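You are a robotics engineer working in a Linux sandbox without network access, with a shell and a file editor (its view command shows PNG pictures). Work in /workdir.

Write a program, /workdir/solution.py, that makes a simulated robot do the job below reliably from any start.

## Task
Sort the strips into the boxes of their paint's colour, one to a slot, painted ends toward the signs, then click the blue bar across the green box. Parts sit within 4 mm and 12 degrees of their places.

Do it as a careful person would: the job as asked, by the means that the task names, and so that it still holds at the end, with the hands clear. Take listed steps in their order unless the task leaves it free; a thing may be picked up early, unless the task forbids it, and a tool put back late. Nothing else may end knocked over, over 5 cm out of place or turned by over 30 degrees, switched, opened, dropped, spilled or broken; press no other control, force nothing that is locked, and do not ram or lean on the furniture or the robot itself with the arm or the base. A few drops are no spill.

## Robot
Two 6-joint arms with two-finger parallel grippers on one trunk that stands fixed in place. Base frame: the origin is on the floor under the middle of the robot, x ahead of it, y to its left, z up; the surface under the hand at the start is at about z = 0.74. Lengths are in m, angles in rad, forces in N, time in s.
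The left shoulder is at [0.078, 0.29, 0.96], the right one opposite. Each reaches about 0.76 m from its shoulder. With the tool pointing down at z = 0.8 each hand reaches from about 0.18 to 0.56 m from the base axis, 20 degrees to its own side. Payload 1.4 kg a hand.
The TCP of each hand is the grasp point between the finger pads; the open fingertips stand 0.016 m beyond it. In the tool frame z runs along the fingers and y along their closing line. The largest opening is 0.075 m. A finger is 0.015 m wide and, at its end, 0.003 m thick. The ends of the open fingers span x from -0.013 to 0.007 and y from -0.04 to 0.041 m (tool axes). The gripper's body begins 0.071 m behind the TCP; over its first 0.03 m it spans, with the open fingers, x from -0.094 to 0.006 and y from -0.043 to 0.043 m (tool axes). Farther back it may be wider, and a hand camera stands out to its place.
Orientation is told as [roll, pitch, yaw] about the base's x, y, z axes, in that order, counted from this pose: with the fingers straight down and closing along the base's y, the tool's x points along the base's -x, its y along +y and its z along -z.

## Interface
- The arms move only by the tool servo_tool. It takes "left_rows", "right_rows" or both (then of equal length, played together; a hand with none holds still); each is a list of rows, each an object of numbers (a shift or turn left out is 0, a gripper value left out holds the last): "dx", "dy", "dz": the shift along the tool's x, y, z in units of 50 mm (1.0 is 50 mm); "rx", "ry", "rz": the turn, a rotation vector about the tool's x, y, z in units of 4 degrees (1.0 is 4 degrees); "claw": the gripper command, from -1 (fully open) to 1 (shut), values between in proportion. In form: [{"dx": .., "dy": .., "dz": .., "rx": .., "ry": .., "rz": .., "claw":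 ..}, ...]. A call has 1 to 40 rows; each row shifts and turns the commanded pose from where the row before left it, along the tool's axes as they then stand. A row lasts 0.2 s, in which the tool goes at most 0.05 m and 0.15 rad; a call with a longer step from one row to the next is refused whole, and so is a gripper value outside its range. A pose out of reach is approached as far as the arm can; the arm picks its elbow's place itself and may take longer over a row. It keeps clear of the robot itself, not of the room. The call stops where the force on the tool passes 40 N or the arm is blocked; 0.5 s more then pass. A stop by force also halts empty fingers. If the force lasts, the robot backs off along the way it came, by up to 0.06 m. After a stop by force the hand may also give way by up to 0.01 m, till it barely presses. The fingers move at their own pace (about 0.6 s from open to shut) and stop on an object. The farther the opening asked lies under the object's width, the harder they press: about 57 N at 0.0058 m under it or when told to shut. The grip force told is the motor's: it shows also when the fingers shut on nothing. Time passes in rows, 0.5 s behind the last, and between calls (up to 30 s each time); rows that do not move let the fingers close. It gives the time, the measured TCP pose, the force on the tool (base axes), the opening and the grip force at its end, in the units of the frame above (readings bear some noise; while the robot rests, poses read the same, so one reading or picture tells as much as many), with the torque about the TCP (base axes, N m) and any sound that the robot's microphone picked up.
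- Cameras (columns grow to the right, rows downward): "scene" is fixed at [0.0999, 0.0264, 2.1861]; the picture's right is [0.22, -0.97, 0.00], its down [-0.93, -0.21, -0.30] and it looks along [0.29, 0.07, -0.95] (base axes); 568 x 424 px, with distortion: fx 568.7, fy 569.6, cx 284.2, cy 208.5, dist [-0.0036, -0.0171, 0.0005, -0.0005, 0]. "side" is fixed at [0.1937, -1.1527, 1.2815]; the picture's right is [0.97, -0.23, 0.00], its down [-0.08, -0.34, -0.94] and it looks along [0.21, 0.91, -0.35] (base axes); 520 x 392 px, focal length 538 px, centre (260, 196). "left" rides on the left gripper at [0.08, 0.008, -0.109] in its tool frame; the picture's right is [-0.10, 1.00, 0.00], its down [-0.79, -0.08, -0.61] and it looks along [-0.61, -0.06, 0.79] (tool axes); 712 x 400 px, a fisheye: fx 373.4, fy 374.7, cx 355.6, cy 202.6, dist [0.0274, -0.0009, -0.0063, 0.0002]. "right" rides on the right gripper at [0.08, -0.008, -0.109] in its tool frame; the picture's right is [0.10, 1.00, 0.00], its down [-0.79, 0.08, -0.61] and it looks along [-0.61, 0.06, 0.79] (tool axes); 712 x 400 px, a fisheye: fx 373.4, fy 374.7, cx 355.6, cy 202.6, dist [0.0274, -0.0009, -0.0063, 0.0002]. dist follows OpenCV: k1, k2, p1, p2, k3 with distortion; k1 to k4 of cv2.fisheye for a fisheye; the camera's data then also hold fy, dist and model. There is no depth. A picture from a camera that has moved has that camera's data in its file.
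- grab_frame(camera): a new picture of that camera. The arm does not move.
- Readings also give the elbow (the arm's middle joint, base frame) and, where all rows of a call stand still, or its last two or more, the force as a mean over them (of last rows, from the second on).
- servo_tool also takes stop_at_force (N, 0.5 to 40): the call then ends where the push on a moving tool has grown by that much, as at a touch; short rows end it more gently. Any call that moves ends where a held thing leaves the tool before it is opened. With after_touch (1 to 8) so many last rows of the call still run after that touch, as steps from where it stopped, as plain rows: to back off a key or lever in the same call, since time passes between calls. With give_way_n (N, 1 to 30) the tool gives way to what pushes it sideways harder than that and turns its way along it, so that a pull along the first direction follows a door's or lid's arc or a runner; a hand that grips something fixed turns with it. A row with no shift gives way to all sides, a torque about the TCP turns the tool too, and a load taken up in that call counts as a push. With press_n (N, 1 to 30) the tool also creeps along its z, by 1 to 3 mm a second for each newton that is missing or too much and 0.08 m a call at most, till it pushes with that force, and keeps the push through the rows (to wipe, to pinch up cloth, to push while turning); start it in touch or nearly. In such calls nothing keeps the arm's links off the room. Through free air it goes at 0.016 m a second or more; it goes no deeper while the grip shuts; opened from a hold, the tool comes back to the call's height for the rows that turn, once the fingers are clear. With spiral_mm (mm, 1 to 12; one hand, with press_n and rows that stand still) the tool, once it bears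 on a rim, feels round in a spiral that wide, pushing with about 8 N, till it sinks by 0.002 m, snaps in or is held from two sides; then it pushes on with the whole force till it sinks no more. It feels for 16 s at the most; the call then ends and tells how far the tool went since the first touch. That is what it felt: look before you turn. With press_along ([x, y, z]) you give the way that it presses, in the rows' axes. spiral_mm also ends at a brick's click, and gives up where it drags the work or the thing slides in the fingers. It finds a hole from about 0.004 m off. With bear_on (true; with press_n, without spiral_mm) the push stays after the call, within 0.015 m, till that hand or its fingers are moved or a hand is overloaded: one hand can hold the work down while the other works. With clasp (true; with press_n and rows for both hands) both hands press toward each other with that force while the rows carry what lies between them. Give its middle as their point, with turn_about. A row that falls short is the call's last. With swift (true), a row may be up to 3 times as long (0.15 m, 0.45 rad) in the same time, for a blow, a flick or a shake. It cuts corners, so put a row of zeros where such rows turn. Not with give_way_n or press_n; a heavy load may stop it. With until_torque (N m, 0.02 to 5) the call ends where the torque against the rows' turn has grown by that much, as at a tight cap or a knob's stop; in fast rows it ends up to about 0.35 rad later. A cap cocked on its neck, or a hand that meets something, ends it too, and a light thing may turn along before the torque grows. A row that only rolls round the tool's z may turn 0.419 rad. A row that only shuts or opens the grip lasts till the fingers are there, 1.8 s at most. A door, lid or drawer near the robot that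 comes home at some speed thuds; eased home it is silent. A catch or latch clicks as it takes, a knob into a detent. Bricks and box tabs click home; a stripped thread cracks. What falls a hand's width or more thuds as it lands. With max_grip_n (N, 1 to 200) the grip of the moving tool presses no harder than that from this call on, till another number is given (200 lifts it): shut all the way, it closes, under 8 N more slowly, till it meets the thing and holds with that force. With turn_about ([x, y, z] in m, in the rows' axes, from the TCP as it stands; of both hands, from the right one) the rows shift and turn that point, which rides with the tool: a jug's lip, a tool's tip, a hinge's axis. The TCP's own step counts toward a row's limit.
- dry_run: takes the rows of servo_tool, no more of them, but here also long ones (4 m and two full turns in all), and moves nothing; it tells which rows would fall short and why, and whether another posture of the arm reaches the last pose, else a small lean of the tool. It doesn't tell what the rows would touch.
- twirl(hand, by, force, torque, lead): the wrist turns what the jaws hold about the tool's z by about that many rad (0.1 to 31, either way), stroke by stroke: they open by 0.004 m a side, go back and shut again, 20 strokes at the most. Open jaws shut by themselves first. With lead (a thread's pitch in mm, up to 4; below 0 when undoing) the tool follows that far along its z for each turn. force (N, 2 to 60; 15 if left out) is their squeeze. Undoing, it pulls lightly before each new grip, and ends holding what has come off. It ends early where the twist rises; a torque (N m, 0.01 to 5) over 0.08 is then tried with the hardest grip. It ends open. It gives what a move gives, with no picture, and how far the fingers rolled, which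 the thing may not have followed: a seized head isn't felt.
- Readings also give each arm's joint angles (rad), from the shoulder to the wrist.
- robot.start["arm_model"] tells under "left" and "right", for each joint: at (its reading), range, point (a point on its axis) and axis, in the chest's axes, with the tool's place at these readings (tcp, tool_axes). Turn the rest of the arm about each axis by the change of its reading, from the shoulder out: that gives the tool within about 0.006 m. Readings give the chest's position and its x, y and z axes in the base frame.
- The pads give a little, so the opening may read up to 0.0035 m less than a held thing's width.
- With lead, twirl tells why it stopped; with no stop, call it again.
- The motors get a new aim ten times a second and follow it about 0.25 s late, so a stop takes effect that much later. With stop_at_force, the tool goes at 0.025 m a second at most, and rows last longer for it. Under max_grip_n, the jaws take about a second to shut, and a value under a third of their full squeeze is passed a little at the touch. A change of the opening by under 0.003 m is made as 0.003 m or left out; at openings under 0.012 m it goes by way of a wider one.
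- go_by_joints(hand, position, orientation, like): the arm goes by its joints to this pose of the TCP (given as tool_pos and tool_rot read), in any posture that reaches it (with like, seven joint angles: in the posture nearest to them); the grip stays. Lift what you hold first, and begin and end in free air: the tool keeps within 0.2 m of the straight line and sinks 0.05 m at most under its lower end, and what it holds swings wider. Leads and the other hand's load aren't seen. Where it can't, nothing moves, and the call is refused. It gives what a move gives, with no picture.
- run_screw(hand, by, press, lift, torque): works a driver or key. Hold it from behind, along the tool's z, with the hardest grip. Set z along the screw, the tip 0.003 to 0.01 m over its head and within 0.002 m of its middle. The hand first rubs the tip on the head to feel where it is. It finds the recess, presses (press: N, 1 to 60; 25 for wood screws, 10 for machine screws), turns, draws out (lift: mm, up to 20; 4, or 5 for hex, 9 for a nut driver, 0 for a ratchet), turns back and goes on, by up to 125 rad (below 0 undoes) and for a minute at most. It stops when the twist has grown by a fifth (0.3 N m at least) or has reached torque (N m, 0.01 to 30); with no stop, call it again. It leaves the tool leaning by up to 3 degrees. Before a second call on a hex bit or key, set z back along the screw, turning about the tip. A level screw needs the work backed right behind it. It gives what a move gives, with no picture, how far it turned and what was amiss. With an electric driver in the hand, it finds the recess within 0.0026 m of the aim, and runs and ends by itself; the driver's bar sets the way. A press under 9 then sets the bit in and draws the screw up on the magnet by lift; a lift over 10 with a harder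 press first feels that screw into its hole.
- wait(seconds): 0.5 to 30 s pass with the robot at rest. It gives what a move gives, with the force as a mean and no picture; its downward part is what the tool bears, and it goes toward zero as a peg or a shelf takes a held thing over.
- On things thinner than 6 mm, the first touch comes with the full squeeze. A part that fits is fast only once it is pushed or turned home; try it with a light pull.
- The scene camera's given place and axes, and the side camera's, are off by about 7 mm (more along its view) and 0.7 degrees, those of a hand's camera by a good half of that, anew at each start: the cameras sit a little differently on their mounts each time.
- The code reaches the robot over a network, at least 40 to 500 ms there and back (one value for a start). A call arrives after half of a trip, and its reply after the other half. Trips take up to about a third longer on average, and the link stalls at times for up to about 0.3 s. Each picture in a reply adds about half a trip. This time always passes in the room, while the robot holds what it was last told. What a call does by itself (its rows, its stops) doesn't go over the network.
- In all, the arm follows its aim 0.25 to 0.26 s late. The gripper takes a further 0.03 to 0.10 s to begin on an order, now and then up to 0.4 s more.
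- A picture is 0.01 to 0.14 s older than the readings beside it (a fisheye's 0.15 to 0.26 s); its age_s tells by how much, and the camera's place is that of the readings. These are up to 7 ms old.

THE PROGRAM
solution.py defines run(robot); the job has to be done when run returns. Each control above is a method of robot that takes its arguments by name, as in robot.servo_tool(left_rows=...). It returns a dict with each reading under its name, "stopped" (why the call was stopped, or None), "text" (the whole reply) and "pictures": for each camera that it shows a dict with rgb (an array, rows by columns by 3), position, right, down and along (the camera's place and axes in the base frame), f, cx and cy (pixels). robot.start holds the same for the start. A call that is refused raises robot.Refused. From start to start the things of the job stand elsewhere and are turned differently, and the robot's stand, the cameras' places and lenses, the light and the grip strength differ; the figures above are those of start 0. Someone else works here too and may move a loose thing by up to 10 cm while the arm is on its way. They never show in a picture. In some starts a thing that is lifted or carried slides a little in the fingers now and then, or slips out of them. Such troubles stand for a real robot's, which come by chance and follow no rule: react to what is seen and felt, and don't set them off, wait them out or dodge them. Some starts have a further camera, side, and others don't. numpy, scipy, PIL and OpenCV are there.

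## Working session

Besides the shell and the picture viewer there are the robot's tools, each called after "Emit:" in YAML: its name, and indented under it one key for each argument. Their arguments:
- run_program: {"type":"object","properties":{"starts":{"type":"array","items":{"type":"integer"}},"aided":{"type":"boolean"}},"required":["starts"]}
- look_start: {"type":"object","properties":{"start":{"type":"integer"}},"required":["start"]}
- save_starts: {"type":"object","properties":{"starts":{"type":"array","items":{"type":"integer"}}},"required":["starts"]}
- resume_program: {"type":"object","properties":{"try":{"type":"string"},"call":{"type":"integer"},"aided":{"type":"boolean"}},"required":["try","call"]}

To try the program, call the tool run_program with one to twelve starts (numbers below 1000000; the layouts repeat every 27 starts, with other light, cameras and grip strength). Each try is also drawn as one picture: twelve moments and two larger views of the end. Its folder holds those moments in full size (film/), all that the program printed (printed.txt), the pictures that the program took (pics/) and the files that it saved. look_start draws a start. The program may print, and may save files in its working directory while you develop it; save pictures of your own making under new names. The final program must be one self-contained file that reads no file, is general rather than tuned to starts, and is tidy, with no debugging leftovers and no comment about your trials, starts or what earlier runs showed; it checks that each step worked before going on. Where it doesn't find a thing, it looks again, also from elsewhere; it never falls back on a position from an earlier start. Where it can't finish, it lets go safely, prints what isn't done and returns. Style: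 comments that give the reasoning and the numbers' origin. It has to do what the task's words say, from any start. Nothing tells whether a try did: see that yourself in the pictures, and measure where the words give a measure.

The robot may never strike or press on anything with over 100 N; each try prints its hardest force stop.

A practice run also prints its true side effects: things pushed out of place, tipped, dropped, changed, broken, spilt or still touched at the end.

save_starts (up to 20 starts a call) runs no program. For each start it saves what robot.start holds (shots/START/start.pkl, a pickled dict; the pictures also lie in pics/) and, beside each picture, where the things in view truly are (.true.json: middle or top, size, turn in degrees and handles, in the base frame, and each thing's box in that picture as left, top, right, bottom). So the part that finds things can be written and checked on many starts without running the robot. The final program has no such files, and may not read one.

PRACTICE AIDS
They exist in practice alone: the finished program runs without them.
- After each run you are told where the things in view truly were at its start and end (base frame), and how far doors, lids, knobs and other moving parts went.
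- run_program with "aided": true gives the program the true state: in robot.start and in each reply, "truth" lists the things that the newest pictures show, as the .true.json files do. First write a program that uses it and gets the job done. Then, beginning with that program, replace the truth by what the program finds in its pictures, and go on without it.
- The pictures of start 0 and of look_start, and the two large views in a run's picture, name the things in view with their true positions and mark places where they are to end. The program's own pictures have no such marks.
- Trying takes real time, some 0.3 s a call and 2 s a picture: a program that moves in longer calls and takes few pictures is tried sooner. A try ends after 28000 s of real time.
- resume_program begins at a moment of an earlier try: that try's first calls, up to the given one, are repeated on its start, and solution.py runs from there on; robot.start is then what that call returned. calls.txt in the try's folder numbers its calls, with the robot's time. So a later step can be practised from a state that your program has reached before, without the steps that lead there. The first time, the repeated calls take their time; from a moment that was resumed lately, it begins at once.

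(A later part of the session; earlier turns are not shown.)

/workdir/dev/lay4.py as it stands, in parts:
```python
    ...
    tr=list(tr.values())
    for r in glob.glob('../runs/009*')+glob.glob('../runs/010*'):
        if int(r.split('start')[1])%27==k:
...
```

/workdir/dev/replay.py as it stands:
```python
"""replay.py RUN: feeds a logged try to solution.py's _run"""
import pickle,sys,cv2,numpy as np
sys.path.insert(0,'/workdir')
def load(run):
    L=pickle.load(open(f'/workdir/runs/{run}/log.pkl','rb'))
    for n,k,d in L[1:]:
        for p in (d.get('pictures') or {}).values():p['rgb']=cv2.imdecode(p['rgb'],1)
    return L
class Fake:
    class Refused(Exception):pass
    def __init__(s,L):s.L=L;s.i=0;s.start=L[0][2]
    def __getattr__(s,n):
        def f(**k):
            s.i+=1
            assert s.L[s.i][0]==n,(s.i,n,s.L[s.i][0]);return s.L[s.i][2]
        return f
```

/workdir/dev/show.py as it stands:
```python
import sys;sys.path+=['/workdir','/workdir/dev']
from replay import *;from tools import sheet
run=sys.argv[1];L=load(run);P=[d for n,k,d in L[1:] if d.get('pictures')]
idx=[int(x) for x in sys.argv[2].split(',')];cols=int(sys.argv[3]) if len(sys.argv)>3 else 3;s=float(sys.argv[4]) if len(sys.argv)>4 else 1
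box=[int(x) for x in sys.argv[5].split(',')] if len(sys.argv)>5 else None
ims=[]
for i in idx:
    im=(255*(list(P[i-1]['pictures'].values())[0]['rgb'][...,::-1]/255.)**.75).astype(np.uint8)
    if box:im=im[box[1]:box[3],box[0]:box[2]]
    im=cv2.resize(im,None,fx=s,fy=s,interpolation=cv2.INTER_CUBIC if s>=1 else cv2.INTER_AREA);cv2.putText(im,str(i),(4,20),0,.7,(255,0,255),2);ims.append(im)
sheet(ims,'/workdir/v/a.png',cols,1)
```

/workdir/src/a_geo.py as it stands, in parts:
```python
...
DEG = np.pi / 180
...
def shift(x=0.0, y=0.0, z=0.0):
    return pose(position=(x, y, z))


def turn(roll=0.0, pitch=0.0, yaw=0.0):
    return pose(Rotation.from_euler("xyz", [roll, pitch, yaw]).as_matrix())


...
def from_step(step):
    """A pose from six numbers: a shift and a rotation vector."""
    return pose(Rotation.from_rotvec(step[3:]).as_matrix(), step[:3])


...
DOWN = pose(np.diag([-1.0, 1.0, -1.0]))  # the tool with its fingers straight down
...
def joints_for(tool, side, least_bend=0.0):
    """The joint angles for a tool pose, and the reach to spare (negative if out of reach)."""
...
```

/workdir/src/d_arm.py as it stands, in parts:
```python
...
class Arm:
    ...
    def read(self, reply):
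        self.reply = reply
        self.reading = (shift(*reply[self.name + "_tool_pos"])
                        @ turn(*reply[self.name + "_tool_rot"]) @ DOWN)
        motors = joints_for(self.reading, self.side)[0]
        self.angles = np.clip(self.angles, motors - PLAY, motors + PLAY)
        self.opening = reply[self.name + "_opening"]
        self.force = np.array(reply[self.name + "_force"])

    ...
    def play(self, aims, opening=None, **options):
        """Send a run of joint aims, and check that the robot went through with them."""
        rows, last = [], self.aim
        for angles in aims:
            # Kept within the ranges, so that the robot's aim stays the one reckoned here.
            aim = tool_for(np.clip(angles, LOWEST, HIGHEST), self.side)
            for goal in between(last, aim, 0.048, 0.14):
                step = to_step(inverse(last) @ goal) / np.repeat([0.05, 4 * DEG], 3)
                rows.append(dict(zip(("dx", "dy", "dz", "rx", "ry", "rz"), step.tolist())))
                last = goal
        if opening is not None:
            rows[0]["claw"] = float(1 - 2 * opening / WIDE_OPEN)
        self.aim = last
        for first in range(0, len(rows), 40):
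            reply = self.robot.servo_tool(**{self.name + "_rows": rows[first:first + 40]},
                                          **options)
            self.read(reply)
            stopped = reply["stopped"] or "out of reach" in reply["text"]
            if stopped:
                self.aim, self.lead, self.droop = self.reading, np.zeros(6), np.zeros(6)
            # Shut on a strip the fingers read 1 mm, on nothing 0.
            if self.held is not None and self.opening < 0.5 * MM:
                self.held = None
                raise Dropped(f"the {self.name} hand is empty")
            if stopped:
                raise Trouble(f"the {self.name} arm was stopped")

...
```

```bash
cd /workdir; for s in 0 5 10 3; do echo "=== $s"; grep -v "TEXT" runs/011_start$s/notes.txt | sed -n '/spot/,$p' | grep -v '^  ' | cut -c1-190; done; grep TEXT runs/011_start3/notes.txt | cut -d']' -f2- | cut -c1-150| sort | uniq -c | sort -rn | head
```

```text
=== 0
[17 65] spot [716. 285. 740.] 40.0 0.64 0.84
[17 65] plan (-12.4, ('left', 45, 27, -8, 18))
[18 72] bar 0.66 [ -0.33   7.78   3.13 -24.74  -5.14  39.28] [690.8  301.   759.33]
[18 72] at 26.0 [1.26 5.87 5.91 1.09 7.74 6.34]
[19 73] bar 0.63 [-4.81  1.69  0.8  -9.36 -5.15  0.29] [686.09 299.03 760.06]
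[19 73] at 26.0 [3.78 2.03 1.74 3.93 2.26 2.05]
[20 75] bar 0.4 [ -3.18   1.     2.31   0.91  17.94 -12.27] [682.99 297.68 762.3 ]
[20 75] Traceback (most recent call last):
<run_path>.Moved: the bar is not where it was

=== 5
[17 63] spot [722. 480. 740.] 118.0 0.34 0.8
[17 63] plan (-37.0, ('left', 45, 20, 34, 72))
[18 70] bar 0.98 [-11.72  12.41   0.04   9.53 -17.82  -7.36] [726.14 488.75 756.24]
[18 70] at 26.0 [13.04  6.58  7.76 13.27  6.82  7.1 ]
[19 72] bar 0.98 [-0.35  0.25  0.18 -0.85 -2.7  -2.99] [726.2  489.18 756.43]
[19 72] at 26.0 [1.43 0.07 0.99 1.48 0.08 0.85]
[19 72] Traceback (most recent call last):
<run_path>.Moved: a thing lies out of reach

=== 10
[17 65] spot [683.  12. 740.] 92.0 0.52 0.73
[17 65] plan (np.float64(-70.03780599401775), ('right', 90, 20, -32, -2))
[18 73] bar 0.94 [ -0.84  -7.94   0.08  -1.36 -11.01 -22.95] [699.27 -18.24 756.28]
[18 73] at 26.0 [2.42 3.07 6.93 2.27 1.84 7.29]
[19 74] bar 0.92 [ 0.43 -0.97  0.46 -3.33 -3.85  1.09] [700.24 -17.79 756.74]
[19 74] at 26.0 [0.71 2.76 2.44 0.59 2.63 2.1 ]
[20 76] bar 0.93 [ 0.58  0.25 -0.11 -3.49 -1.31  2.63] [699.98 -17.21 756.63]
[20 76] at 26.0 [1.67 3.19 1.41 1.6  2.97 1.59]
[21 77] bar 0.93 [-0.07 -0.6   0.71 -5.3   1.47 -0.37] [700.57 -17.29 757.35]
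[21 77] at 26.0 [0.03 3.26 1.39 0.05 3.   1.17]
[22 78] bar 0.84 [ 0.65 -0.66 -1.35 -4.2  -0.66 -3.88] [701.24 -16.6  756.02]
[22 78] at 0 [1.23 3.87 4.35 1.26 3.7  4.43]
[23 80] bar 0.88 [ 1.16 -0.21 -0.69 -4.09 -1.35  3.88] [701.45 -15.43 755.36]
[23 80] at 0 [1.77 3.71 3.17 1.72 3.69 3.04]
[24 81] bar 0.9 [ 0.37  0.6  -1.1  -2.33 -0.74  2.48] [700.87 -15.05 754.25]
[24 81] at 0 [1.8  3.83 3.15 1.73 3.86 2.97]
[25 82] bar 0.89 [ 0.74  0.24 -1.18  4.07 -1.9   3.66] [700.64 -14.29 753.07]
[25 82] at 0 [2.19 3.77 2.96 2.09 3.48 2.67]
[25 85] press -1.17 [ 694.36 -106.77  766.99] [-9.7 -4.7  8.3]
[26 85] bar 0.85 [ 0.54 -0.92  0.89 -1.06  0.4   0.08] [701.53 -13.75 753.99]
[26 87] shut 25.7 49.1
[27 93] bar 0.8 [   4.84    3.27   -0.41 -149.03   -6.11   28.75] [539.07  -7.89 848.14]
[27 93] bar 0.5 [  2.91   1.35   2.7  459.07  25.17 -30.09] [542.54  -9.81 851.61]
[27 93] place plan left 55 36 0
[27 93] free place [376.25 157.96] 60.0 0.15
[27 100] press 0.51 [320.99  77.25 772.7 ] [-0.4  0.4  1. ]
[27 100] press 0.03 [321.4   77.33 771.67] [0.4 0.1 1.9]
[27 101] press -0.71 [321.64  77.82 770.91] [-0.7 -0.9  2.3]
[27 102] press -0.66 [322.37  77.9  769.36] [-0.1  1.1  2.1]
[27 103] press -0.02 [322.58  77.96 767.22] [-1.5 -2.3  3.9]
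[27 104] press -1.3 [322.8   78.19 767.01] [-2.5 -2.9  6.9]
[27 105] press -2.34 [323.36  77.96 766.54] [-2.7 -2.8  8.5]
[27 106] press -4.02 [324.04  77.69 766.72] [-2.9 -2.1 10.7]
[27 107] stands [  1.74  -2.62  -4.06 -13.68 -16.16  -8.68] [-0.8  2.   2.7]
[28 122] bar 0.99 [-8.7   2.16 -0.96  3.56  5.74  9.6 ] [373.1  151.76 755.24]
[28 122] at 26.0 [7.66 2.6  0.91 7.6  2.98 0.82]
[29 123] bar 0.93 [-1.6   0.63  0.15  2.21 -0.53 -3.28] [371.75 150.69 755.4 ]
[29 123] at 26.0 [2.17 1.35 0.25 2.12 1.34 0.19]
[30 125] bar 0.88 [ 0.6  -0.38 -0.28 10.51 -3.31  0.55] [372.38 151.02 755.12]
[30 125] at 0 [1.01 1.5  0.05 0.93 1.79 0.06]
[31 126] bar 0.86 [ 1.26  0.09 -0.54 -0.62 -1.51 -0.49] [372.93 152.16 754.57]
[31 126] at 0 [1.   0.9  0.95 0.91 0.83 0.83]
[31 129] shut 21.5 24.3
[31 138] STOP stopped in row 26 (left hand): the arm was blocked; the commanded pose is now the measured one []
[31 138] Traceback (most recent call last):
<run_path>.Trouble: the left arm was stopped

=== 3
[17 68] spot [692. 189. 740.] 86.0 0.33 0.85
[17 68] plan (-28.0, ('left', 30, 20, 26, 25))
[18 75] bar 0.98 [-18.19   3.02  -2.01  -5.09 -19.9   26.49] [691.89 221.53 754.19]
[18 75] at 26.0 [17.33  2.17  2.97 17.43  0.58  2.6 ]
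[19 77] bar 0.98 [-2.44 -0.11  0.14  0.99 -6.7  -1.95] [691.89 223.98 754.29]
[19 77] at 26.0 [2.18 1.15 0.59 2.31 1.27 0.23]
[20 79] bar 0.92 [ 7.72  1.07 -2.34  3.47 15.67  3.44] [692.6  216.16 752.15]
[20 79] at 0 [7.92 0.12 2.4  8.08 0.11 2.83]
[21 80] bar 0.93 [ 0.81  0.06  0.12  1.43 -1.69  0.77] [692.62 215.36 752.29]
[21 80] at 0 [0.36 0.73 1.31 0.31 0.69 1.17]
[21 83] press -1.21 [690.32 245.73 761.4 ] [-6.7  0.9  1.4]
[21 84] press -1.81 [691.55 245.82 760.66] [-6.8  0.3  1.3]
[21 85] press -2.86 [691.53 245.82 760.36] [-6.3  0.6  2.9]
[21 86] press -3.73 [691.91 245.79 759.88] [-7.3  1.6  4.9]
[21 87] press -4.59 [691.96 245.47 759.4 ] [-7.4  0.6  5.8]
[22 87] bar 0.92 [ 0.15  1.07 -1.56 -4.42  1.25 -4.21] [693.68 215.15 750.73]
[22 90] shut 25.8 53.6
[23 97] bar 0.73 [-0.06  4.28 -0.76 25.6   1.6   0.78] [531.18 216.57 846.67]
[23 97] bar 0.73 [ -0.09   4.1    1.21 478.63   1.77   1.01] [531.12 216.61 846.7 ]
[23 97] place plan left 40 22 0
[23 97] free place [ 310.61 -140.41] -90.0 0.71
[23 104] press -0.49 [ 306.78 -112.59  768.54] [-0.5  0.7  2.5]
[23 105] press -1.76 [ 307.27 -112.39  768.31] [-1.  -1.2  4.4]
[23 106] press -2.55 [ 307.24 -112.34  767.6 ] [-1.6  1.1  7.4]
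[23 107] press -3.16 [ 307.6  -112.11  766.72] [-3.3  3.9 10. ]
[23 108] press -4.68 [ 308.05 -112.46  766.74] [-4.   2.7 12.3]
[23 110] stands [  1.88   1.88   2.95  13.38 -16.45   5.12] [-1.  -1.2  5.3]
[24 118] bar 0.96 [ -0.37   0.     6.21  19.51 -15.98 -15.43] [ 312.49 -141.91  762.41]
[24 118] at 26.0 [0.27 0.63 5.91 0.49 1.39 6.48]
[25 120] bar 0.95 [ 1.05  0.14 -1.63 -3.62 -8.67  3.  ] [ 312.65 -142.99  760.8 ]
[25 120] at 0 [0.92 0.6  2.06 0.82 0.43 1.8 ]
[26 121] bar 0.85 [ 0.39  0.05 -0.46  2.56 -1.87  0.02] [ 312.7  -143.39  760.35]
[26 121] at 0 [0.5  0.28 0.14 0.47 0.28 0.05]
[26 124] shut 21.4 27.1
[27 132] bar 0.77 [  1.69  -0.3   -2.16 -15.8  -10.01  -2.57] [510.18 -50.5  804.71]
[27 132] bar 0.77 [  1.69  -0.3   -2.16 -15.57 -10.01  -2.58] [510.18 -50.5  804.71]
[27 132] boxes 0.82 [  1.37  -0.43   1.16 -10.8   -1.21  -2.71]
[28 134] bar 0.82 [ 0.94 -0.17 -0.89 -3.25 -2.69 -0.03] [511.34 -47.62 798.03]
[28 134] bar 0.81 [ 0.83 -0.13 -0.8  11.43 -2.09 -0.36] [511.36 -47.5  798.12]
[28 134] boxes 0.81 [ 0.62  2.05 -0.39  1.43 -0.71  1.15]
[28 134] steer -3 13 [ 2.65 -0.87 -2.8   2.6  -1.12 -1.92] [ 3.  -2.3 -2.5]
[29 135] bar 0.82 [-0.79  0.15  0.64  6.34  3.64 -0.37] [512.65 -43.48 800.54]
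[29 135] bar 0.81 [-0.77  0.13  0.62 24.23  3.55 -0.44] [512.64 -43.5  800.53]
[29 135] boxes 0.82 [-0.29 -0.29  0.08  0.68  2.24  0.68]
[29 135] steer -3 13 [-1.81  0.43  0.69 -1.76  0.74 -0.44] [ 5.4 -3.4 -1.5]
[30 137] bar 0.8 [ 0.14  0.01  0.08 -5.04 -2.47  0.77] [513.84 -45.28 803.03]
[30 137] bar 0.8 [ 0.14  0.01  0.07  7.2  -2.48  0.72] [513.83 -45.29 803.03]
[30 137] boxes 0.83 [ 0.21  0.01 -1.02  0.18 -2.61  0.66]
[30 137] steer -3 13 [0.1  1.63 3.14 0.06 1.71 4.05] [-5.4  2.7 -0.8]
[31 139] bar 0.8 [-0.51  0.07  0.23 13.7   4.23 -0.65] [509.9  -45.23 796.4 ]
[31 139] bar 0.8 [-0.5   0.06  0.23 31.27  4.19 -0.62] [509.9  -45.24 796.39]
[31 139] boxes 0.81 [-0.14 -0.55  1.41 -0.6  -0.52 -1.37]
[31 139] steer -3 13 [-0.68 -1.85 -3.81 -0.63 -2.41 -5.04] [0.3 0.6 0.1]
[32 141] bar 0.86 [  2.19  -0.19  -0.63 -19.67  -3.35   0.18] [513.64 -48.58 803.7 ]
[32 141] bar 0.82 [ 0.86 -0.14 -0.5  -6.87 -5.98  1.25] [513.66 -47.24 803.77]
[32 141] boxes 0.82 [ 0.05  0.33 -1.15  1.53  2.43  0.8 ]
[32 141] steer -3 13 [3.12 1.51 3.72 3.1  1.25 4.22] [-3.8  1.8 -0.3]
[33 143] bar 0.81 [-1.61  0.04  0.18  5.32  0.68  0.39] [511.3  -43.46 798.69]
[33 143] bar 0.81 [-1.66  0.04  0.22 28.86  0.91  0.3 ] [511.3  -43.41 798.72]
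[33 143] boxes 0.81 [-0.11  0.14  0.46 -1.02 -0.17 -0.73]
[33 143] steer -3 13 [-1.99 -0.92 -0.8  -1.94 -0.57 -1.98] [ 5.3 -3.4 -1.5]
[34 147] bar 0.79 [-0.7   0.23  0.27 25.54  9.69  0.22] [510.54 -47.84 792.35]
[34 147] bar 0.8 [-0.67  0.2   0.25 41.98  9.56  0.37] [510.52 -47.86 792.33]
[34 147] boxes 0.83 [-1.04 -0.61 -0.59 -1.98  1.14  0.27]
[34 147] steer 1.5 4 [-2.69 -0.75  3.62 -2.56 -0.55 -0.12] [-5.4  3.5 -0.6]
[35 149] bar 0.78 [ 0.06  0.03 -0.05  5.59 -0.62 -0.01] [511.97 -51.23 792.88]
[35 149] bar 0.84 [  1.98  -0.24  -0.56 -24.76   0.15  -0.23] [511.74 -53.18 792.48]
[35 149] boxes 0.79 [ 1.02  0.7  -0.11  2.08 -1.33 -0.96]
[35 149] steer 1.5 4 [ 3.33 -0.84  1.83  3.32 -0.15  2.05] [-4.9  3.4 -0.8]
[36 150] bar 0.79 [-2.09  0.26  0.66 26.71  0.64  0.2 ] [511.94 -48.08 789.42]
[36 150] bar 0.79 [-2.07  0.23  0.64 45.02  0.54  0.2 ] [511.92 -48.1  789.4 ]
[36 150] boxes 0.83 [ 0.12  0.16  0.78  0.13 -1.    2.35]
[36 150] steer 1.5 4 [-1.66  0.1  -1.87 -1.66 -0.65 -1.81] [ 5.7 -3.5 -0.2]
[37 153] bar 0.75 [-0.17  0.02  0.21 -2.22 -2.06  0.16] [515.75 -51.67 787.81]
[37 153] bar 0.76 [-0.17  0.02  0.21 -8.26 -2.05  0.15] [515.75 -51.67 787.81]
[37 153] boxes 0.82 [-0.7  -1.59 -1.15 -1.56  2.56 -3.8 ]
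[37 153] seat [1.88 3.36 4.6  1.85 4.74 7.61] [0.9 1.6 3.1]
[37 154] press -1.29 [514.92  -8.86 799.29] [0.3 1.5 5.9]
[37 155] press -1.57 [514.36  -8.51 798.07] [-0.9  2.4  6.5]
[37 156] press -3.07 [514.36  -8.51 798.07] [2.1 0.4 8.1]
[37 158] press -4.03 [514.3   -8.47 797.53] [ 2.2  0.4 11.3]
[38 158] bar 0.77 [-0.05 -0.03  0.1  -5.65 -1.    0.11] [515.25 -51.33 785.88]
[38 158] bar 0.76 [-0.05 -0.02  0.1  -9.71 -1.03  0.12] [515.26 -51.33 785.88]
[38 158] boxes 0.82 [-0.58  0.41 -1.86  2.06  2.84  0.49]
[38 158] seat [1.82 3.36 4.38 1.79 4.66 7.73] [ 2.2  0.4 11.3]
[39 162] bar 0.81 [  0.21  -2.73 -20.79 -26.75 -35.98  -7.73] [508.45 -50.18 759.03]
[39 162] boxes 0.79 [ 1.   -0.58  1.09  2.74 -0.05 -0.29]
[39 162] bar sits 0.81 [ -0.33  -3.01 -25.84  -0.49  -4.43 -17.92] -1.53
[39 162] click 0 35
[40 165] bar 0.95 [ -0.    -1.57 -13.95  15.53   2.08  -8.73] [510.62 -50.47 766.96]
[40 165] boxes 0.78 [ 1.34  0.78  2.01 -3.77 -8.02  3.73]
[40 165] bar sits 0.95 [  0.85  -1.48 -15.34   0.84  -4.03 -16.53] 0.43
[40 168] press -1.06 [511.14 -45.91 811.13] [1.2 0.2 5.6]
[40 169] press -2.04 [511.17 -46.01 810.61] [1.9 1.5 6.6]
[40 170] press -2.1 [510.4  -46.48 809.17] [2.3 1.  9. ]
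[40 171] press -3.64 [510.34 -46.58 809.21] [-4.1  4.8  8.3]
[40 172] press -5.05 [510.91 -46.95 809.11] [-4.5  4.4  9.8]
[40 173] press -5.79 [510.09 -47.2  808.35] [ 1.4  1.8 13.1]
[40 174] press -6.82 [509.76 -47.46 807.88] [ 1.   3.5 14.5]
[40 175] press -7.7 [509.17 -47.73 807.26] [-0.2  3.8 15.9]
[40 176] press -8.66 [509.1  -47.77 806.73] [-5.4  7.2 13.5]
[40 178] press -10.72 [509.68 -48.14 807.28] [-3.3  6.5 16.5]
[40 179] press -11.87 [509.59 -48.09 806.94] [-1.1  5.6 18.8]
[40 180] press -11.89 [508.67 -48.25 805.45] [-0.9  6.1 21. ]
[40 181] press -12.98 [508.62 -48.41 805.04] [-5.9  8.7 20.9]
[40 182] press -15.21 [508.95 -48.4  805.77] [-3.3  8.4 23.1]
[40 183] press -16.08 [508.74 -48.52 805.15] [-2.9  8.5 23.1]
[40 184] press -17.27 [508.78 -48.33 804.84] [-2.2  8.4 26.5]
[40 185] press -18.41 [509.18 -48.68 804.47] [-3.5 10.8 26.7]
[40 186] press -19.34 [508.75 -48.79 803.9 ] [-4.5 10.9 27.4]
[40 187] press -18.62 [507.75 -48.02 801.68] [-3.4 10.1 28.8]
[40 188] press -19.64 [507.35 -47.74 801.2 ] [-2.  10.5 28.8]
[41 190] bar 0.61 [  -1.07    2.48    8.57 -198.94   29.27   -5.86] [515.64 -48.13 791.48]
[41 190] boxes 0.83 [ 0.7   2.05 -1.52  2.08  2.08  4.06]
[41 190] bar sits 0.61 [ 0.94  2.98 12.79  0.86  0.38  7.4 ] -11.28
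[43 193] bar 0.68 [  2.17   0.76   5.36 444.4   -9.89  -6.18] [514.77 -49.48 786.75]
[43 193] boxes 0.79 [-2.19 -2.28  1.65  0.74 -1.56 -3.6 ]
[43 193] bar sits 0.68 [-0.14  3.47  2.79 -0.15  2.54  4.62] 25.37
[45 196] bar 0.72 [  1.47  -2.84   5.41 317.65   2.51   0.14] [508.95 -51.21 788.44]
[45 196] boxes 0.89 [-1.19 -0.92 -0.68  0.48  3.7  -0.08]
[45 196] bar sits 0.72 [ 0.53 -1.87  6.29  0.53 -1.74  5.89] 18.41
     23  TEXT ["left joints allow a turn about the tool's z of: [1.222, -2.967]"]
     11  TEXT ["left joints allow a turn about the tool's z of: [0.524, -0.349]"]
     10  TEXT ["left joints allow a turn about the tool's z of: [1.571, -2.618]"]
     10  TEXT ["left joints allow a turn about the tool's z of: [1.047, -2.967]"]
      6  TEXT ["left joints allow a turn about the tool's z of: [1.047, -0.698]"]
      6  TEXT ["left joints allow a turn about the tool's z of: [0.873, -1.047]"]
      4  TEXT ["right joints allow a turn about the tool's z of: [2.269, -1.92]"]
      4  TEXT ["left joints allow a turn about the tool's z of: [1.92, -2.269]"]
      4  TEXT ["left joints allow a turn about the tool's z of: [1.047, -1.047]"]
      3  TEXT ["left joints allow a turn about the tool's z of: [1.571, -2.793]"]
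```

View /workdir/runs/011_start3/film.png

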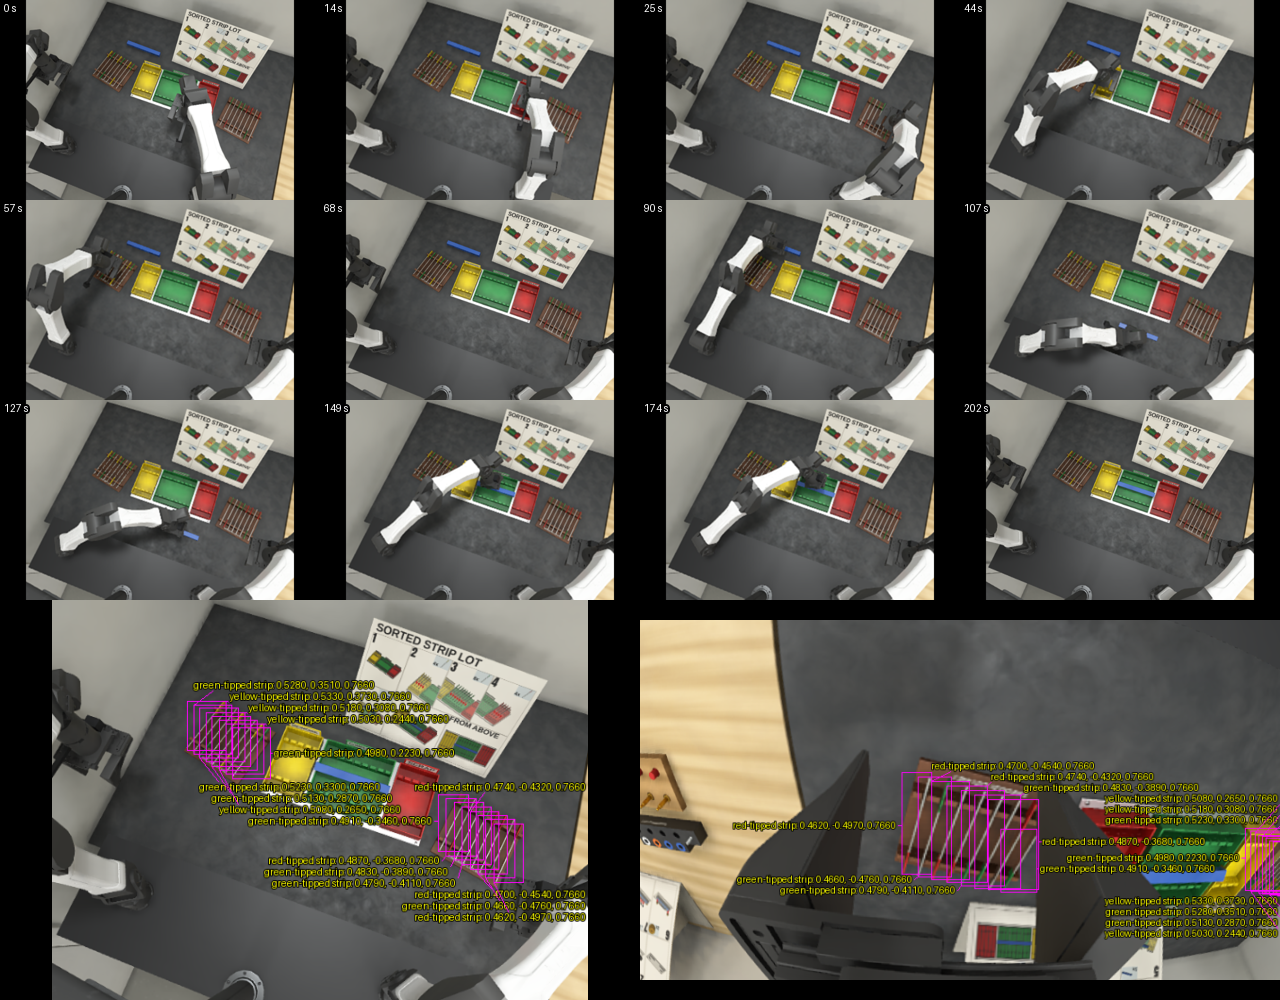

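```bash
cd /workdir; python dev/show.py 011_start3 33,38,39,41,43,45 2 1
```

```text
(no output)
```

View /workdir/v/a.png

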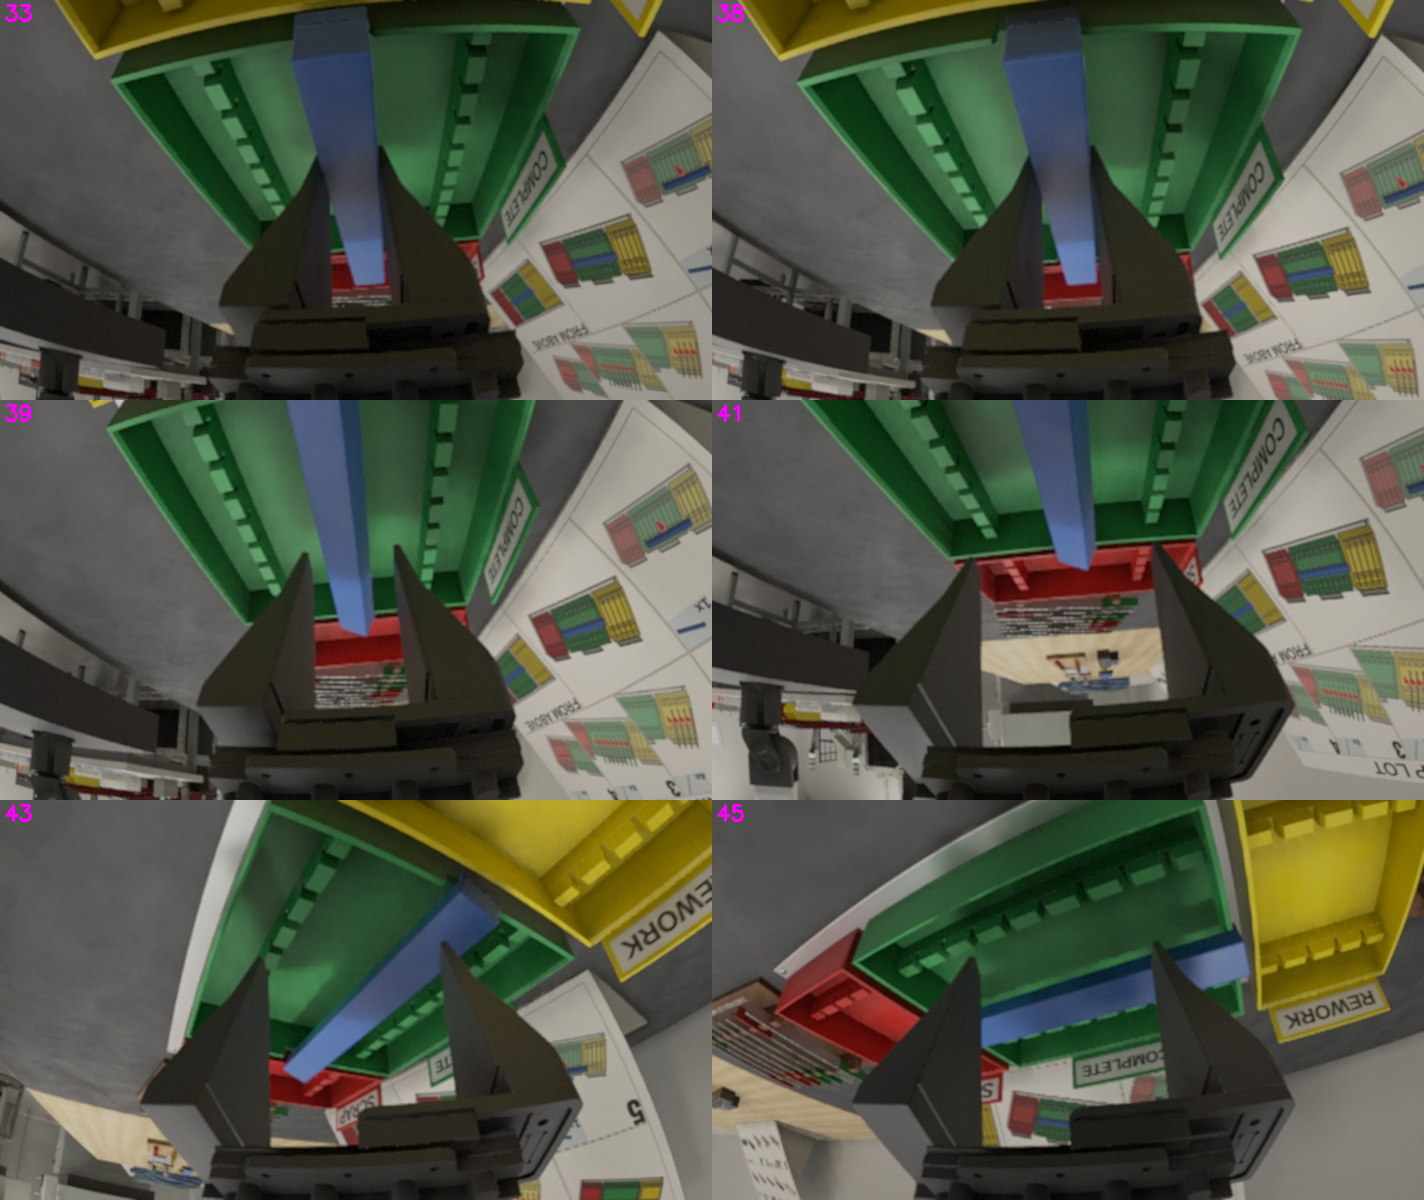

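```bash
cd /workdir; python dev/show.py 011_start3 27,31,34,35,36,37 2 4 250,0,420,80
cat > dev/t15.py <<'E'
from har import *
run=sys.argv[1];t0,t1=float(sys.argv[2]),float(sys.argv[3])
L=load(run);aim={};
def rd(d,n):return shift(*d[n+'_tool_pos'])@turn(*d[n+'_tool_rot'])@DOWN
for n in('left','right'):aim[n]=rd(L[0][2],n)
prev={}
for n,kw,d in L[1:]:
    if n!='servo_tool':continue
    for a,side in(('left',1),('right',-1)):
        if a+'_rows' in kw:
            for r in kw[a+'_rows']:
                aim[a]=aim[a]@from_step(np.array([r.get(k,0) for k in('dx','dy','dz','rx','ry','rz')])*np.repeat([.05,4*DEG],3))
            if d['stopped']:aim[a]=rd(d,a)
            q=joints_for(rd(d,a),side)[0];qa=joints_for(aim[a],side)[0]
            if t0<d['time']<t1:
                print('%.1f'%d['time'],len(kw[a+'_rows']),'dq',np.round((q-prev[a][0])*1000,1),'daim',np.round((qa-prev[a][1])*1000,1),'aim-q',np.round((qa-q)*1000,1),np.round(q[2],2))
            prev[a]=(q,qa)
E
cd dev; python t15.py 011_start3 128 154
```

```text
128.1 4 dq [  -0.9 -109.9 -118.6  220.2    0.3    0.1] daim [  -0.  -113.1 -112.7  219.9   -0.7   -0.2] aim-q [ -1.8 -10.1  -0.8  13.6  -8.5  11.9] 1.23
130.2 7 dq [ 433.7  448.4 -795.4  438.6 -128.9 -384.6] daim [ 433.7  469.  -812.1  466.8 -144.4 -407.2] aim-q [ -1.8  10.5 -17.5  41.8 -24.  -10.7] 0.43
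131.9 5 dq [ -2.7  11.4 116.5 -91.9 -12.4  -6.5] daim [  -3.7   -0.8  134.2 -141.9    0.     0.1] aim-q [ -2.8  -1.6   0.2  -8.2 -11.6  -4.1] 0.55
133.7 3 dq [  9.7 -30.6  80.1 -64.4   1.8  -7. ] daim [  9.8 -43.3  88.6 -70.7  19.   -7.5] aim-q [ -2.7 -14.3   8.7 -14.5   5.6  -4.6] 0.63
135.4 3 dq [  2.7 -13.9  17.5  -6.6  11.2  -1. ] daim [  3.  -11.2  16.2  -6.6  12.2  -3.3] aim-q [ -2.3 -11.6   7.5 -14.5   6.7  -7. ] 0.65
137.2 3 dq [-1.3  2.4 -8.7  2.  -7.   1.3] daim [ -1.1  22.9 -29.1  30.7 -27.1   4.4] aim-q [ -2.1   8.9 -12.9  14.2 -13.4  -3.9] 0.64
138.9 3 dq [ -7.9   3.9  19.8 -12.9   1.   -0.5] daim [ -8.2  -5.3  27.1 -32.4  15.7   5.9] aim-q [-2.4 -0.2 -5.7 -5.3  1.3  2.4] 0.66
140.9 3 dq [  7.9  18.  -66.8  48.   -4.6  -0.3] daim [ 10.   16.  -49.2  48.2 -21.    1.9] aim-q [ -0.3  -2.3  11.9  -5.1 -15.1   4.7] 0.59
142.7 3 dq [  0.2 -29.6  72.5 -47.9  11.5  -0.7] daim [ -0.  -39.8  71.  -61.5  31.1  -4.7] aim-q [ -0.6 -12.5  10.5 -18.7   4.5   0.7] 0.67
144.4 3 dq [-4.  -1.5 -4.9 -1.5 -1.8  0.3] daim [ -3.4  19.2 -26.1  27.3 -23.4   1.4] aim-q [  0.    8.3 -10.7  10.2 -17.    1.7] 0.66
146.7 8 dq [-10.2  23.5  -7.9  -8.1   4.3   9.8] daim [-12.3  25.5 -12.8 -14.4   7.3  18.9] aim-q [ -2.1  10.3 -15.6   4.  -14.1  10.8] 0.65
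148.7 4 dq [  9.3  30.1 -56.3  33.5 -27.6   2.7] daim [ 11.8  22.4 -38.2  29.2 -30.5  -4.3] aim-q [  0.4   2.6   2.6  -0.3 -17.    3.9] 0.6
150.4 3 dq [  1.8 -31.5  72.9 -56.2  10.5 -10. ] daim [  1.  -45.6  78.4 -69.2  32.3 -19.3] aim-q [ -0.5 -11.5   8.  -13.4   4.8  -5.4] 0.67
152.8 6 dq [ -13.8   83.8 -163.4  105.5   21.5   12.2] daim [ -17.7  100.4 -168.2  130.1   25.3   25.3] aim-q [-4.3  5.1  3.3 11.2  8.5  7.7] 0.51
```

View /workdir/v/a.png

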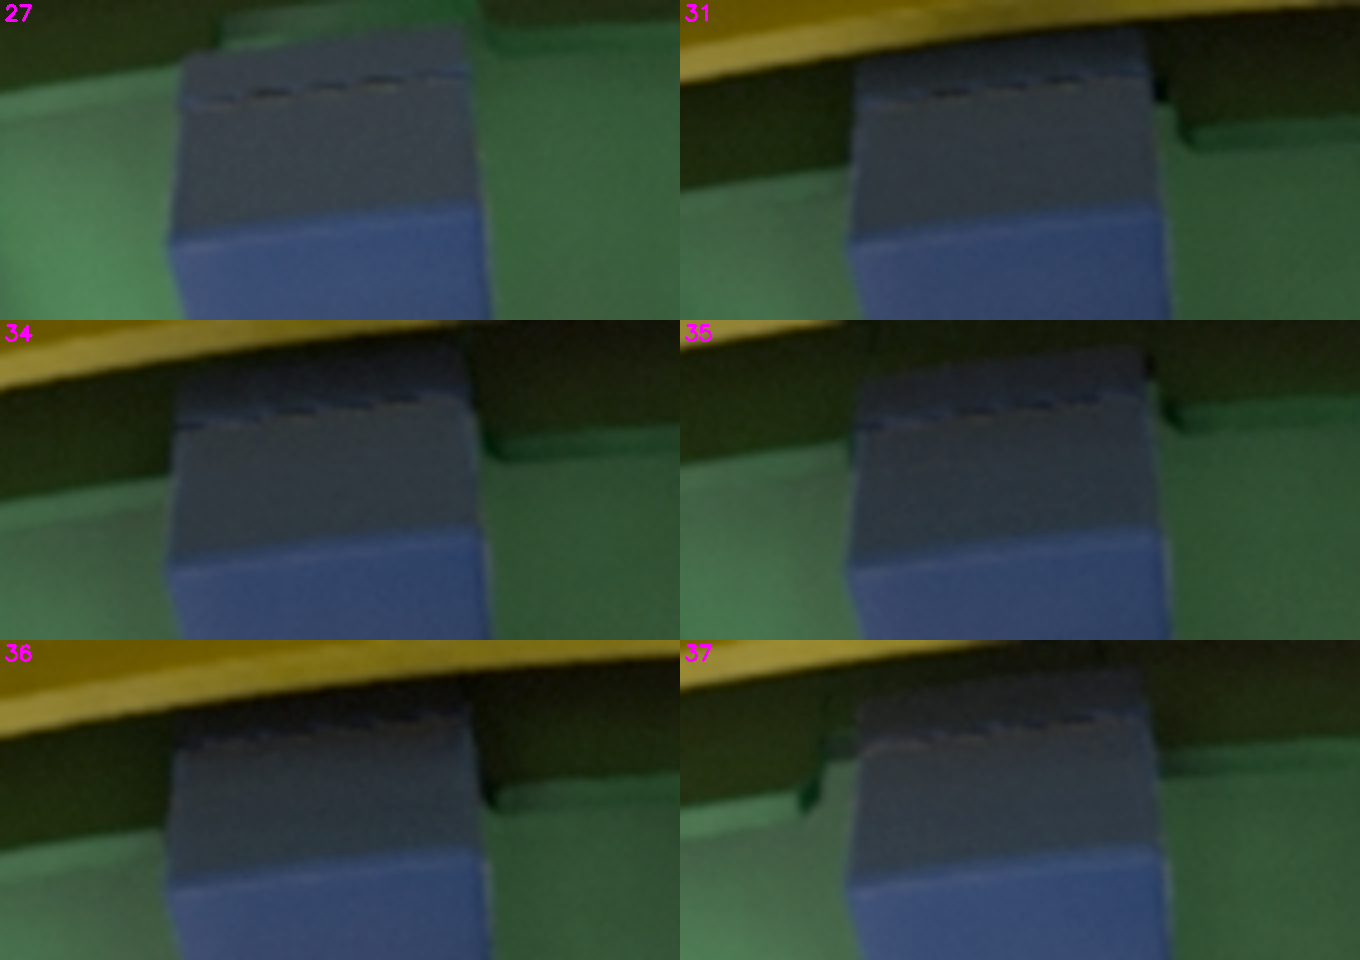

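```bash
cd /workdir/dev; cat > t16.py <<'E'
from har import *
import glob,os
D=[]
def rd(d,n):return shift(*d[n+'_tool_pos'])@turn(*d[n+'_tool_rot'])@DOWN
for ri,run in enumerate(sorted(os.path.basename(p) for p in glob.glob('../runs/009*')+glob.glob('../runs/01*'))):
    L=load(run);aim={};Q={}
    for n,s in(('left',1),('right',-1)):aim[n]=rd(L[0][2],n);Q[n]=joints_for(aim[n],s)[0]
    for n,kw,d in L[1:]:
        if n!='servo_tool':continue
        for a,side in(('left',1),('right',-1)):
            if a+'_rows' in kw:
                qs=[joints_for(aim[a],side)[0]]
                for r in kw[a+'_rows']:
                    aim[a]=aim[a]@from_step(np.array([r.get(k,0) for k in('dx','dy','dz','rx','ry','rz')])*np.repeat([.05,4*DEG],3))
                    qs.append(joints_for(aim[a],side)[0])
                q=joints_for(rd(d,a),side)[0]
                if d['stopped'] or 'out of reach' in d['text']:aim[a]=rd(d,a)
                else:D.append(dict(run=run,arm=a,qs=np.array(qs),q0=Q[a],q=q,z=d[a+'_tool_pos'][2],f=d[a+'_force'],t=d['time'],op=d[a+'_opening']))
                Q[a]=q
pickle.dump(D,open('track.pkl','wb'));print(len(D))
E
python t16.py; cat > t17.py <<'E'
import pickle,numpy as np
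D=pickle.load(open('track.pkl','rb'))
bins=[2,5,10,20,35,60,100,300]
for j in range(6):
    print('joint',j)
    rows=[]
    for d in D:
        dq=np.diff(d['qs'],axis=0)[:,j]*1000;mv=np.abs(np.diff(d['qs'],axis=0)).max(1)>1e-4
        if not mv.any() or mv[-1] or d['z']<0.785:continue
        k=np.where(mv)[0][-1]
        if abs(d['q'][j]-d['q0'][j])<.003:continue
        if np.sign(dq[k])!=np.sign(d['q'][j]-d['q0'][j]):continue
        rows.append((dq[k],(d['qs'][-1,j]-d['q'][j])*1000,d['q'][2]))
    R=np.array(rows)
    for lo,hi in zip(bins,bins[1:]):
        o=[]
        for s in(-1,1):
            m=(R[:,0]*s>lo)&(R[:,0]*s<=hi)
            o.append('%6.1f +-%4.1f (%3d)'%(np.median(R[m,1]),np.std(R[m,1]),m.sum()) if m.sum()>2 else ' '*19)
        print('  %3d-%3d'%(lo,hi),*o)
E
python t17.py
```

```text
2593
joint 0
    2-  5   -1.1 +- 1.9 ( 97)    0.5 +- 1.8 ( 98)
    5- 10   -1.3 +- 1.6 ( 60)    0.5 +- 1.9 ( 74)
   10- 20   -0.8 +- 1.5 ( 21)    0.8 +- 1.4 ( 15)
   20- 35   -0.4 +- 1.5 ( 38)   -0.0 +- 2.0 ( 80)
   35- 60   -0.9 +- 2.9 ( 36)    0.3 +- 2.2 ( 49)
   60-100   -1.0 +- 4.0 ( 35)   -0.6 +- 3.0 ( 44)
  100-300   -1.7 +- 3.7 ( 29)    0.7 +- 3.2 ( 25)
joint 1
    2-  5   -5.7 +- 5.3 ( 31)                    
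    5- 10   -4.8 +- 3.3 ( 26)    2.5 +- 4.5 ( 13)
   10- 20   -6.0 +- 3.7 ( 65)    3.9 +- 3.3 (127)
   20- 35   -6.4 +- 4.3 (101)    3.4 +- 3.4 (123)
   35- 60   -5.7 +- 5.5 ( 53)    4.4 +- 4.1 ( 96)
   60-100   -4.1 +- 4.8 ( 21)    5.2 +- 4.1 ( 23)
  100-300   -6.7 +- 4.6 (  4)    5.2 +- 4.3 ( 27)
joint 2
    2-  5   -3.4 +- 7.2 (  6)    2.3 +- 8.3 ( 27)
    5- 10   -0.5 +- 7.0 ( 25)    1.8 +- 6.2 ( 42)
   10- 20   -2.3 +- 7.2 (108)    2.5 +- 6.1 (159)
   20- 35   -3.8 +- 5.6 (127)    3.0 +- 6.0 (129)
   35- 60   -1.8 +- 7.7 ( 54)    3.4 +- 7.9 ( 71)
   60-100   -2.4 +- 8.9 ( 15)    3.4 +- 8.6 ( 36)
  100-300   -5.1 +-12.1 ( 38)    5.7 +- 5.1 ( 16)
joint 3
    2-  5   -8.4 +-11.4 ( 70)    4.4 +- 3.0 ( 11)
    5- 10   -9.6 +- 7.6 ( 66)    5.1 +- 6.1 ( 48)
   10- 20   -9.2 +- 5.9 (148)    6.3 +- 5.0 ( 79)
   20- 35   -9.2 +- 7.9 ( 79)    6.5 +- 5.3 ( 94)
   35- 60   -9.9 +- 6.0 (110)    7.9 +- 5.3 ( 35)
   60-100  -10.8 +- 6.5 ( 21)    2.0 +- 7.3 ( 11)
  100-300   -6.8 +- 6.8 (  6)    6.3 +- 5.8 (  5)
joint 4
    2-  5   -7.3 +- 2.4 ( 33)    5.7 +- 4.1 ( 55)
    5- 10   -7.6 +- 3.1 ( 79)    6.1 +- 2.6 ( 71)
   10- 20   -7.4 +- 3.1 (102)    7.2 +- 3.1 ( 44)
   20- 35   -8.9 +- 3.5 ( 44)    8.0 +- 2.7 ( 42)
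   35- 60   -9.4 +- 2.6 ( 15)    9.3 +- 3.7 ( 18)
   60-100  -11.1 +- 1.2 (  3)                    
  100-300                                        
joint 5
    2-  5   -7.4 +- 3.2 ( 36)    8.2 +- 4.4 ( 66)
    5- 10   -7.1 +- 3.1 ( 40)    9.0 +- 2.8 ( 38)
   10- 20   -8.2 +- 3.1 ( 32)    9.2 +- 2.9 ( 27)
   20- 35   -9.1 +- 2.5 ( 76)    9.4 +- 2.0 ( 39)
   35- 60   -9.4 +- 2.9 ( 27)    8.4 +- 4.5 ( 26)
   60-100   -9.5 +- 3.5 ( 44)   10.2 +- 3.4 ( 35)
  100-300  -10.8 +- 3.6 ( 37)   13.5 +- 4.2 ( 37)
```

```bash
cd /workdir/dev; cat > t17.py <<'E'
import pickle,numpy as np
D=pickle.load(open('track.pkl','rb'))
for j in (1,2,3):
  print('joint',j)
  for e0,e1 in((0.2,.55),(.55,.8),(.8,1.2),(1.2,3)):
    rows=[]
    for d in D:
        dq=np.diff(d['qs'],axis=0)[:,j]*1000;mv=np.abs(np.diff(d['qs'],axis=0)).max(1)>1e-4
        if not mv.any() or mv[-1] or d['z']<0.785 or not e0<d['q'][2]<e1:continue
        k=np.where(mv)[0][-1]
        if abs(d['q'][j]-d['q0'][j])<.003:continue
        if np.sign(dq[k])!=np.sign(d['q'][j]-d['q0'][j]):continue
        rows.append((dq[k],(d['qs'][-1,j]-d['q'][j])*1000,d['q'][2]))
    R=np.array(rows);o=[]
    for s in(-1,1):
        m=R[:,0]*s>0
        o.append('%6.1f +-%4.1f (%3d)'%(np.median(R[m,1]),np.std(R[m,1]),m.sum()))
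    print('  ',e0,e1,*o)
# covariance of residuals near stretch
for e0,e1 in((0.2,.55),(.55,.8),(.8,1.2),(1.2,3)):
    R=[]
    for d in D:
        dq=np.diff(d['qs'],axis=0);mv=np.abs(dq).max(1)>1e-4
        if not mv.any() or mv[-1] or d['z']<0.785 or not e0<d['q'][2]<e1:continue
        k=np.where(mv)[0][-1]
        if (abs(d['q']-d['q0'])[1:4]<.003).any():continue
        R.append(((d['qs'][-1]-d['q'])*1000-np.sign(dq[k])*[1,5,3,8,8,8])[1:4])
    R=np.array(R);w,v=np.linalg.eigh(np.cov(R.T));print(e0,e1,len(R),np.round(R.mean(0),1),np.round(np.sqrt(w),1),np.round(v[:,-1],2))
E
python t17.py; python - <<'E'
import sys;sys.path+=['/workdir','/workdir/dev']
from replay import *
L=load('011_start3')
for n,k,d in L:
    if n=='servo_tool' and 140<d['time']<143:print(d['text']);print(d['left_joint angles'],d['left_tool_pos'],d['left_tool_rot'])
E
```

```text
joint 1
   0.2 0.55   -9.2 +- 4.9 (  7)    5.1 +- 4.3 ( 11)
   0.55 0.8  -10.3 +- 5.3 ( 48)    3.0 +- 6.3 ( 64)
   0.8 1.2   -6.5 +- 4.0 ( 59)    4.6 +- 3.9 ( 89)
   1.2 3   -5.1 +- 4.0 (202)    3.8 +- 3.3 (257)
joint 2
   0.2 0.55    0.7 +- 9.2 ( 14)    6.0 +- 9.8 (  6)
   0.55 0.8   -0.5 +-10.2 ( 74)    8.4 +-10.9 ( 64)
   0.8 1.2   -4.2 +- 7.4 ( 83)    2.5 +- 6.6 ( 96)
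   1.2 3   -3.1 +- 5.7 (207)    2.4 +- 5.3 (331)
joint 3
   0.2 0.55  -15.1 +-17.5 (  6)    8.9 +- 7.6 ( 11)
   0.55 0.8  -12.1 +-13.2 ( 62)    4.9 +- 7.2 ( 57)
   0.8 1.2   -8.2 +- 6.0 ( 80)    5.0 +- 5.2 ( 59)
   1.2 3   -9.3 +- 6.0 (380)    6.3 +- 4.8 (166)
0.2 0.55 17 [-0.8  0.2 -2.5] [ 2.7  5.9 14.2] [ 0.24 -0.5   0.83]
0.55 0.8 112 [-1.8  2.7 -3.2] [ 3.1  7.  13.7] [ 0.18 -0.71  0.68]
0.8 1.2 139 [-1.1 -1.4 -0.9] [1.9 4.5 9.1] [ 0.33 -0.73  0.6 ]
1.2 3 518 [-0.8 -0.5 -1.3] [1.8 4.  7.5] [ 0.3  -0.69  0.66]
time: 140.9
left_tool_pos: [0.5093, -0.0252, 0.8246]
left_tool_rot: [0.054, -0.461, -1.538]
left_force: [-3.8, 1.8, -0.3]
left_mean force: [-4.84, 3.0, -0.57]
left_moment: [0.06, -0.05, 0.0]
left_opening: 0.0212
left_grasp_force: 53.1
left_joint angles: [0.585, 1.072, 0.0, 0.833, 0.911, 1.234, -0.885]
left_elbow: [0.27, 0.161, 1.086]
right_tool_pos: [0.2415, -0.4602, 0.9796]
right_tool_rot: [-0.005, 0.026, 0.073]
right_force: [0.0, -0.2, -0.5]
right_mean force: [-0.09, 0.13, -0.06]
right_moment: [-0.03, -0.04, 0.01]
right_opening: 0.075
right_grasp_force: 0.0
right_joint angles: [-0.597, 0.026, 0.0, 1.806, 1.326, 1.592, -0.67]
right_elbow: [0.0819, -0.315, 1.224]
left joints allow a turn about the tool's z of: [1.047, -2.967]
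chest position: [0.0, -0.0, 0.9601]
chest axes: [[1.0, 0.0, 0.0], [0.0, 1.0, 0.0], [0.0, 0.0, 1.0]]
[0.585, 1.072, 0.0, 0.833, 0.911, 1.234, -0.885] [0.5093, -0.0252, 0.8246] [0.054, -0.461, -1.538]
time: 142.7
left_tool_pos: [0.5073, -0.0214, 0.8207]
left_tool_rot: [0.066, -0.455, -1.54]
left_force: [5.3, -3.4, -1.5]
left_mean force: [4.88, -3.39, -1.2]
left_moment: [-0.03, 0.06, 0.0]
left_opening: 0.0212
left_grasp_force: 53.9
left_joint angles: [0.585, 1.044, 0.0, 0.901, 0.867, 1.244, -0.885]
left_elbow: [0.2669, 0.1631, 1.0932]
right_tool_pos: [0.2415, -0.4602, 0.9796]
right_tool_rot: [-0.005, 0.026, 0.073]
right_force: [-1.3, -0.5, 0.0]
right_mean force: [0.13, -0.04, 0.02]
right_moment: [-0.02, -0.05, -0.01]
right_opening: 0.075
right_grasp_force: 0.0
right_joint angles: [-0.597, 0.026, 0.0, 1.806, 1.326, 1.592, -0.67]
right_elbow: [0.0819, -0.315, 1.224]
left joints allow a turn about the tool's z of: [1.047, -2.967]
chest position: [0.0, -0.0, 0.9601]
chest axes: [[1.0, 0.0, 0.0], [0.0, 1.0, 0.0], [0.0, 0.0, 1.0]]
[0.585, 1.044, 0.0, 0.901, 0.867, 1.244, -0.885] [0.5073, -0.0214, 0.8207] [0.066, -0.455, -1.54]
```

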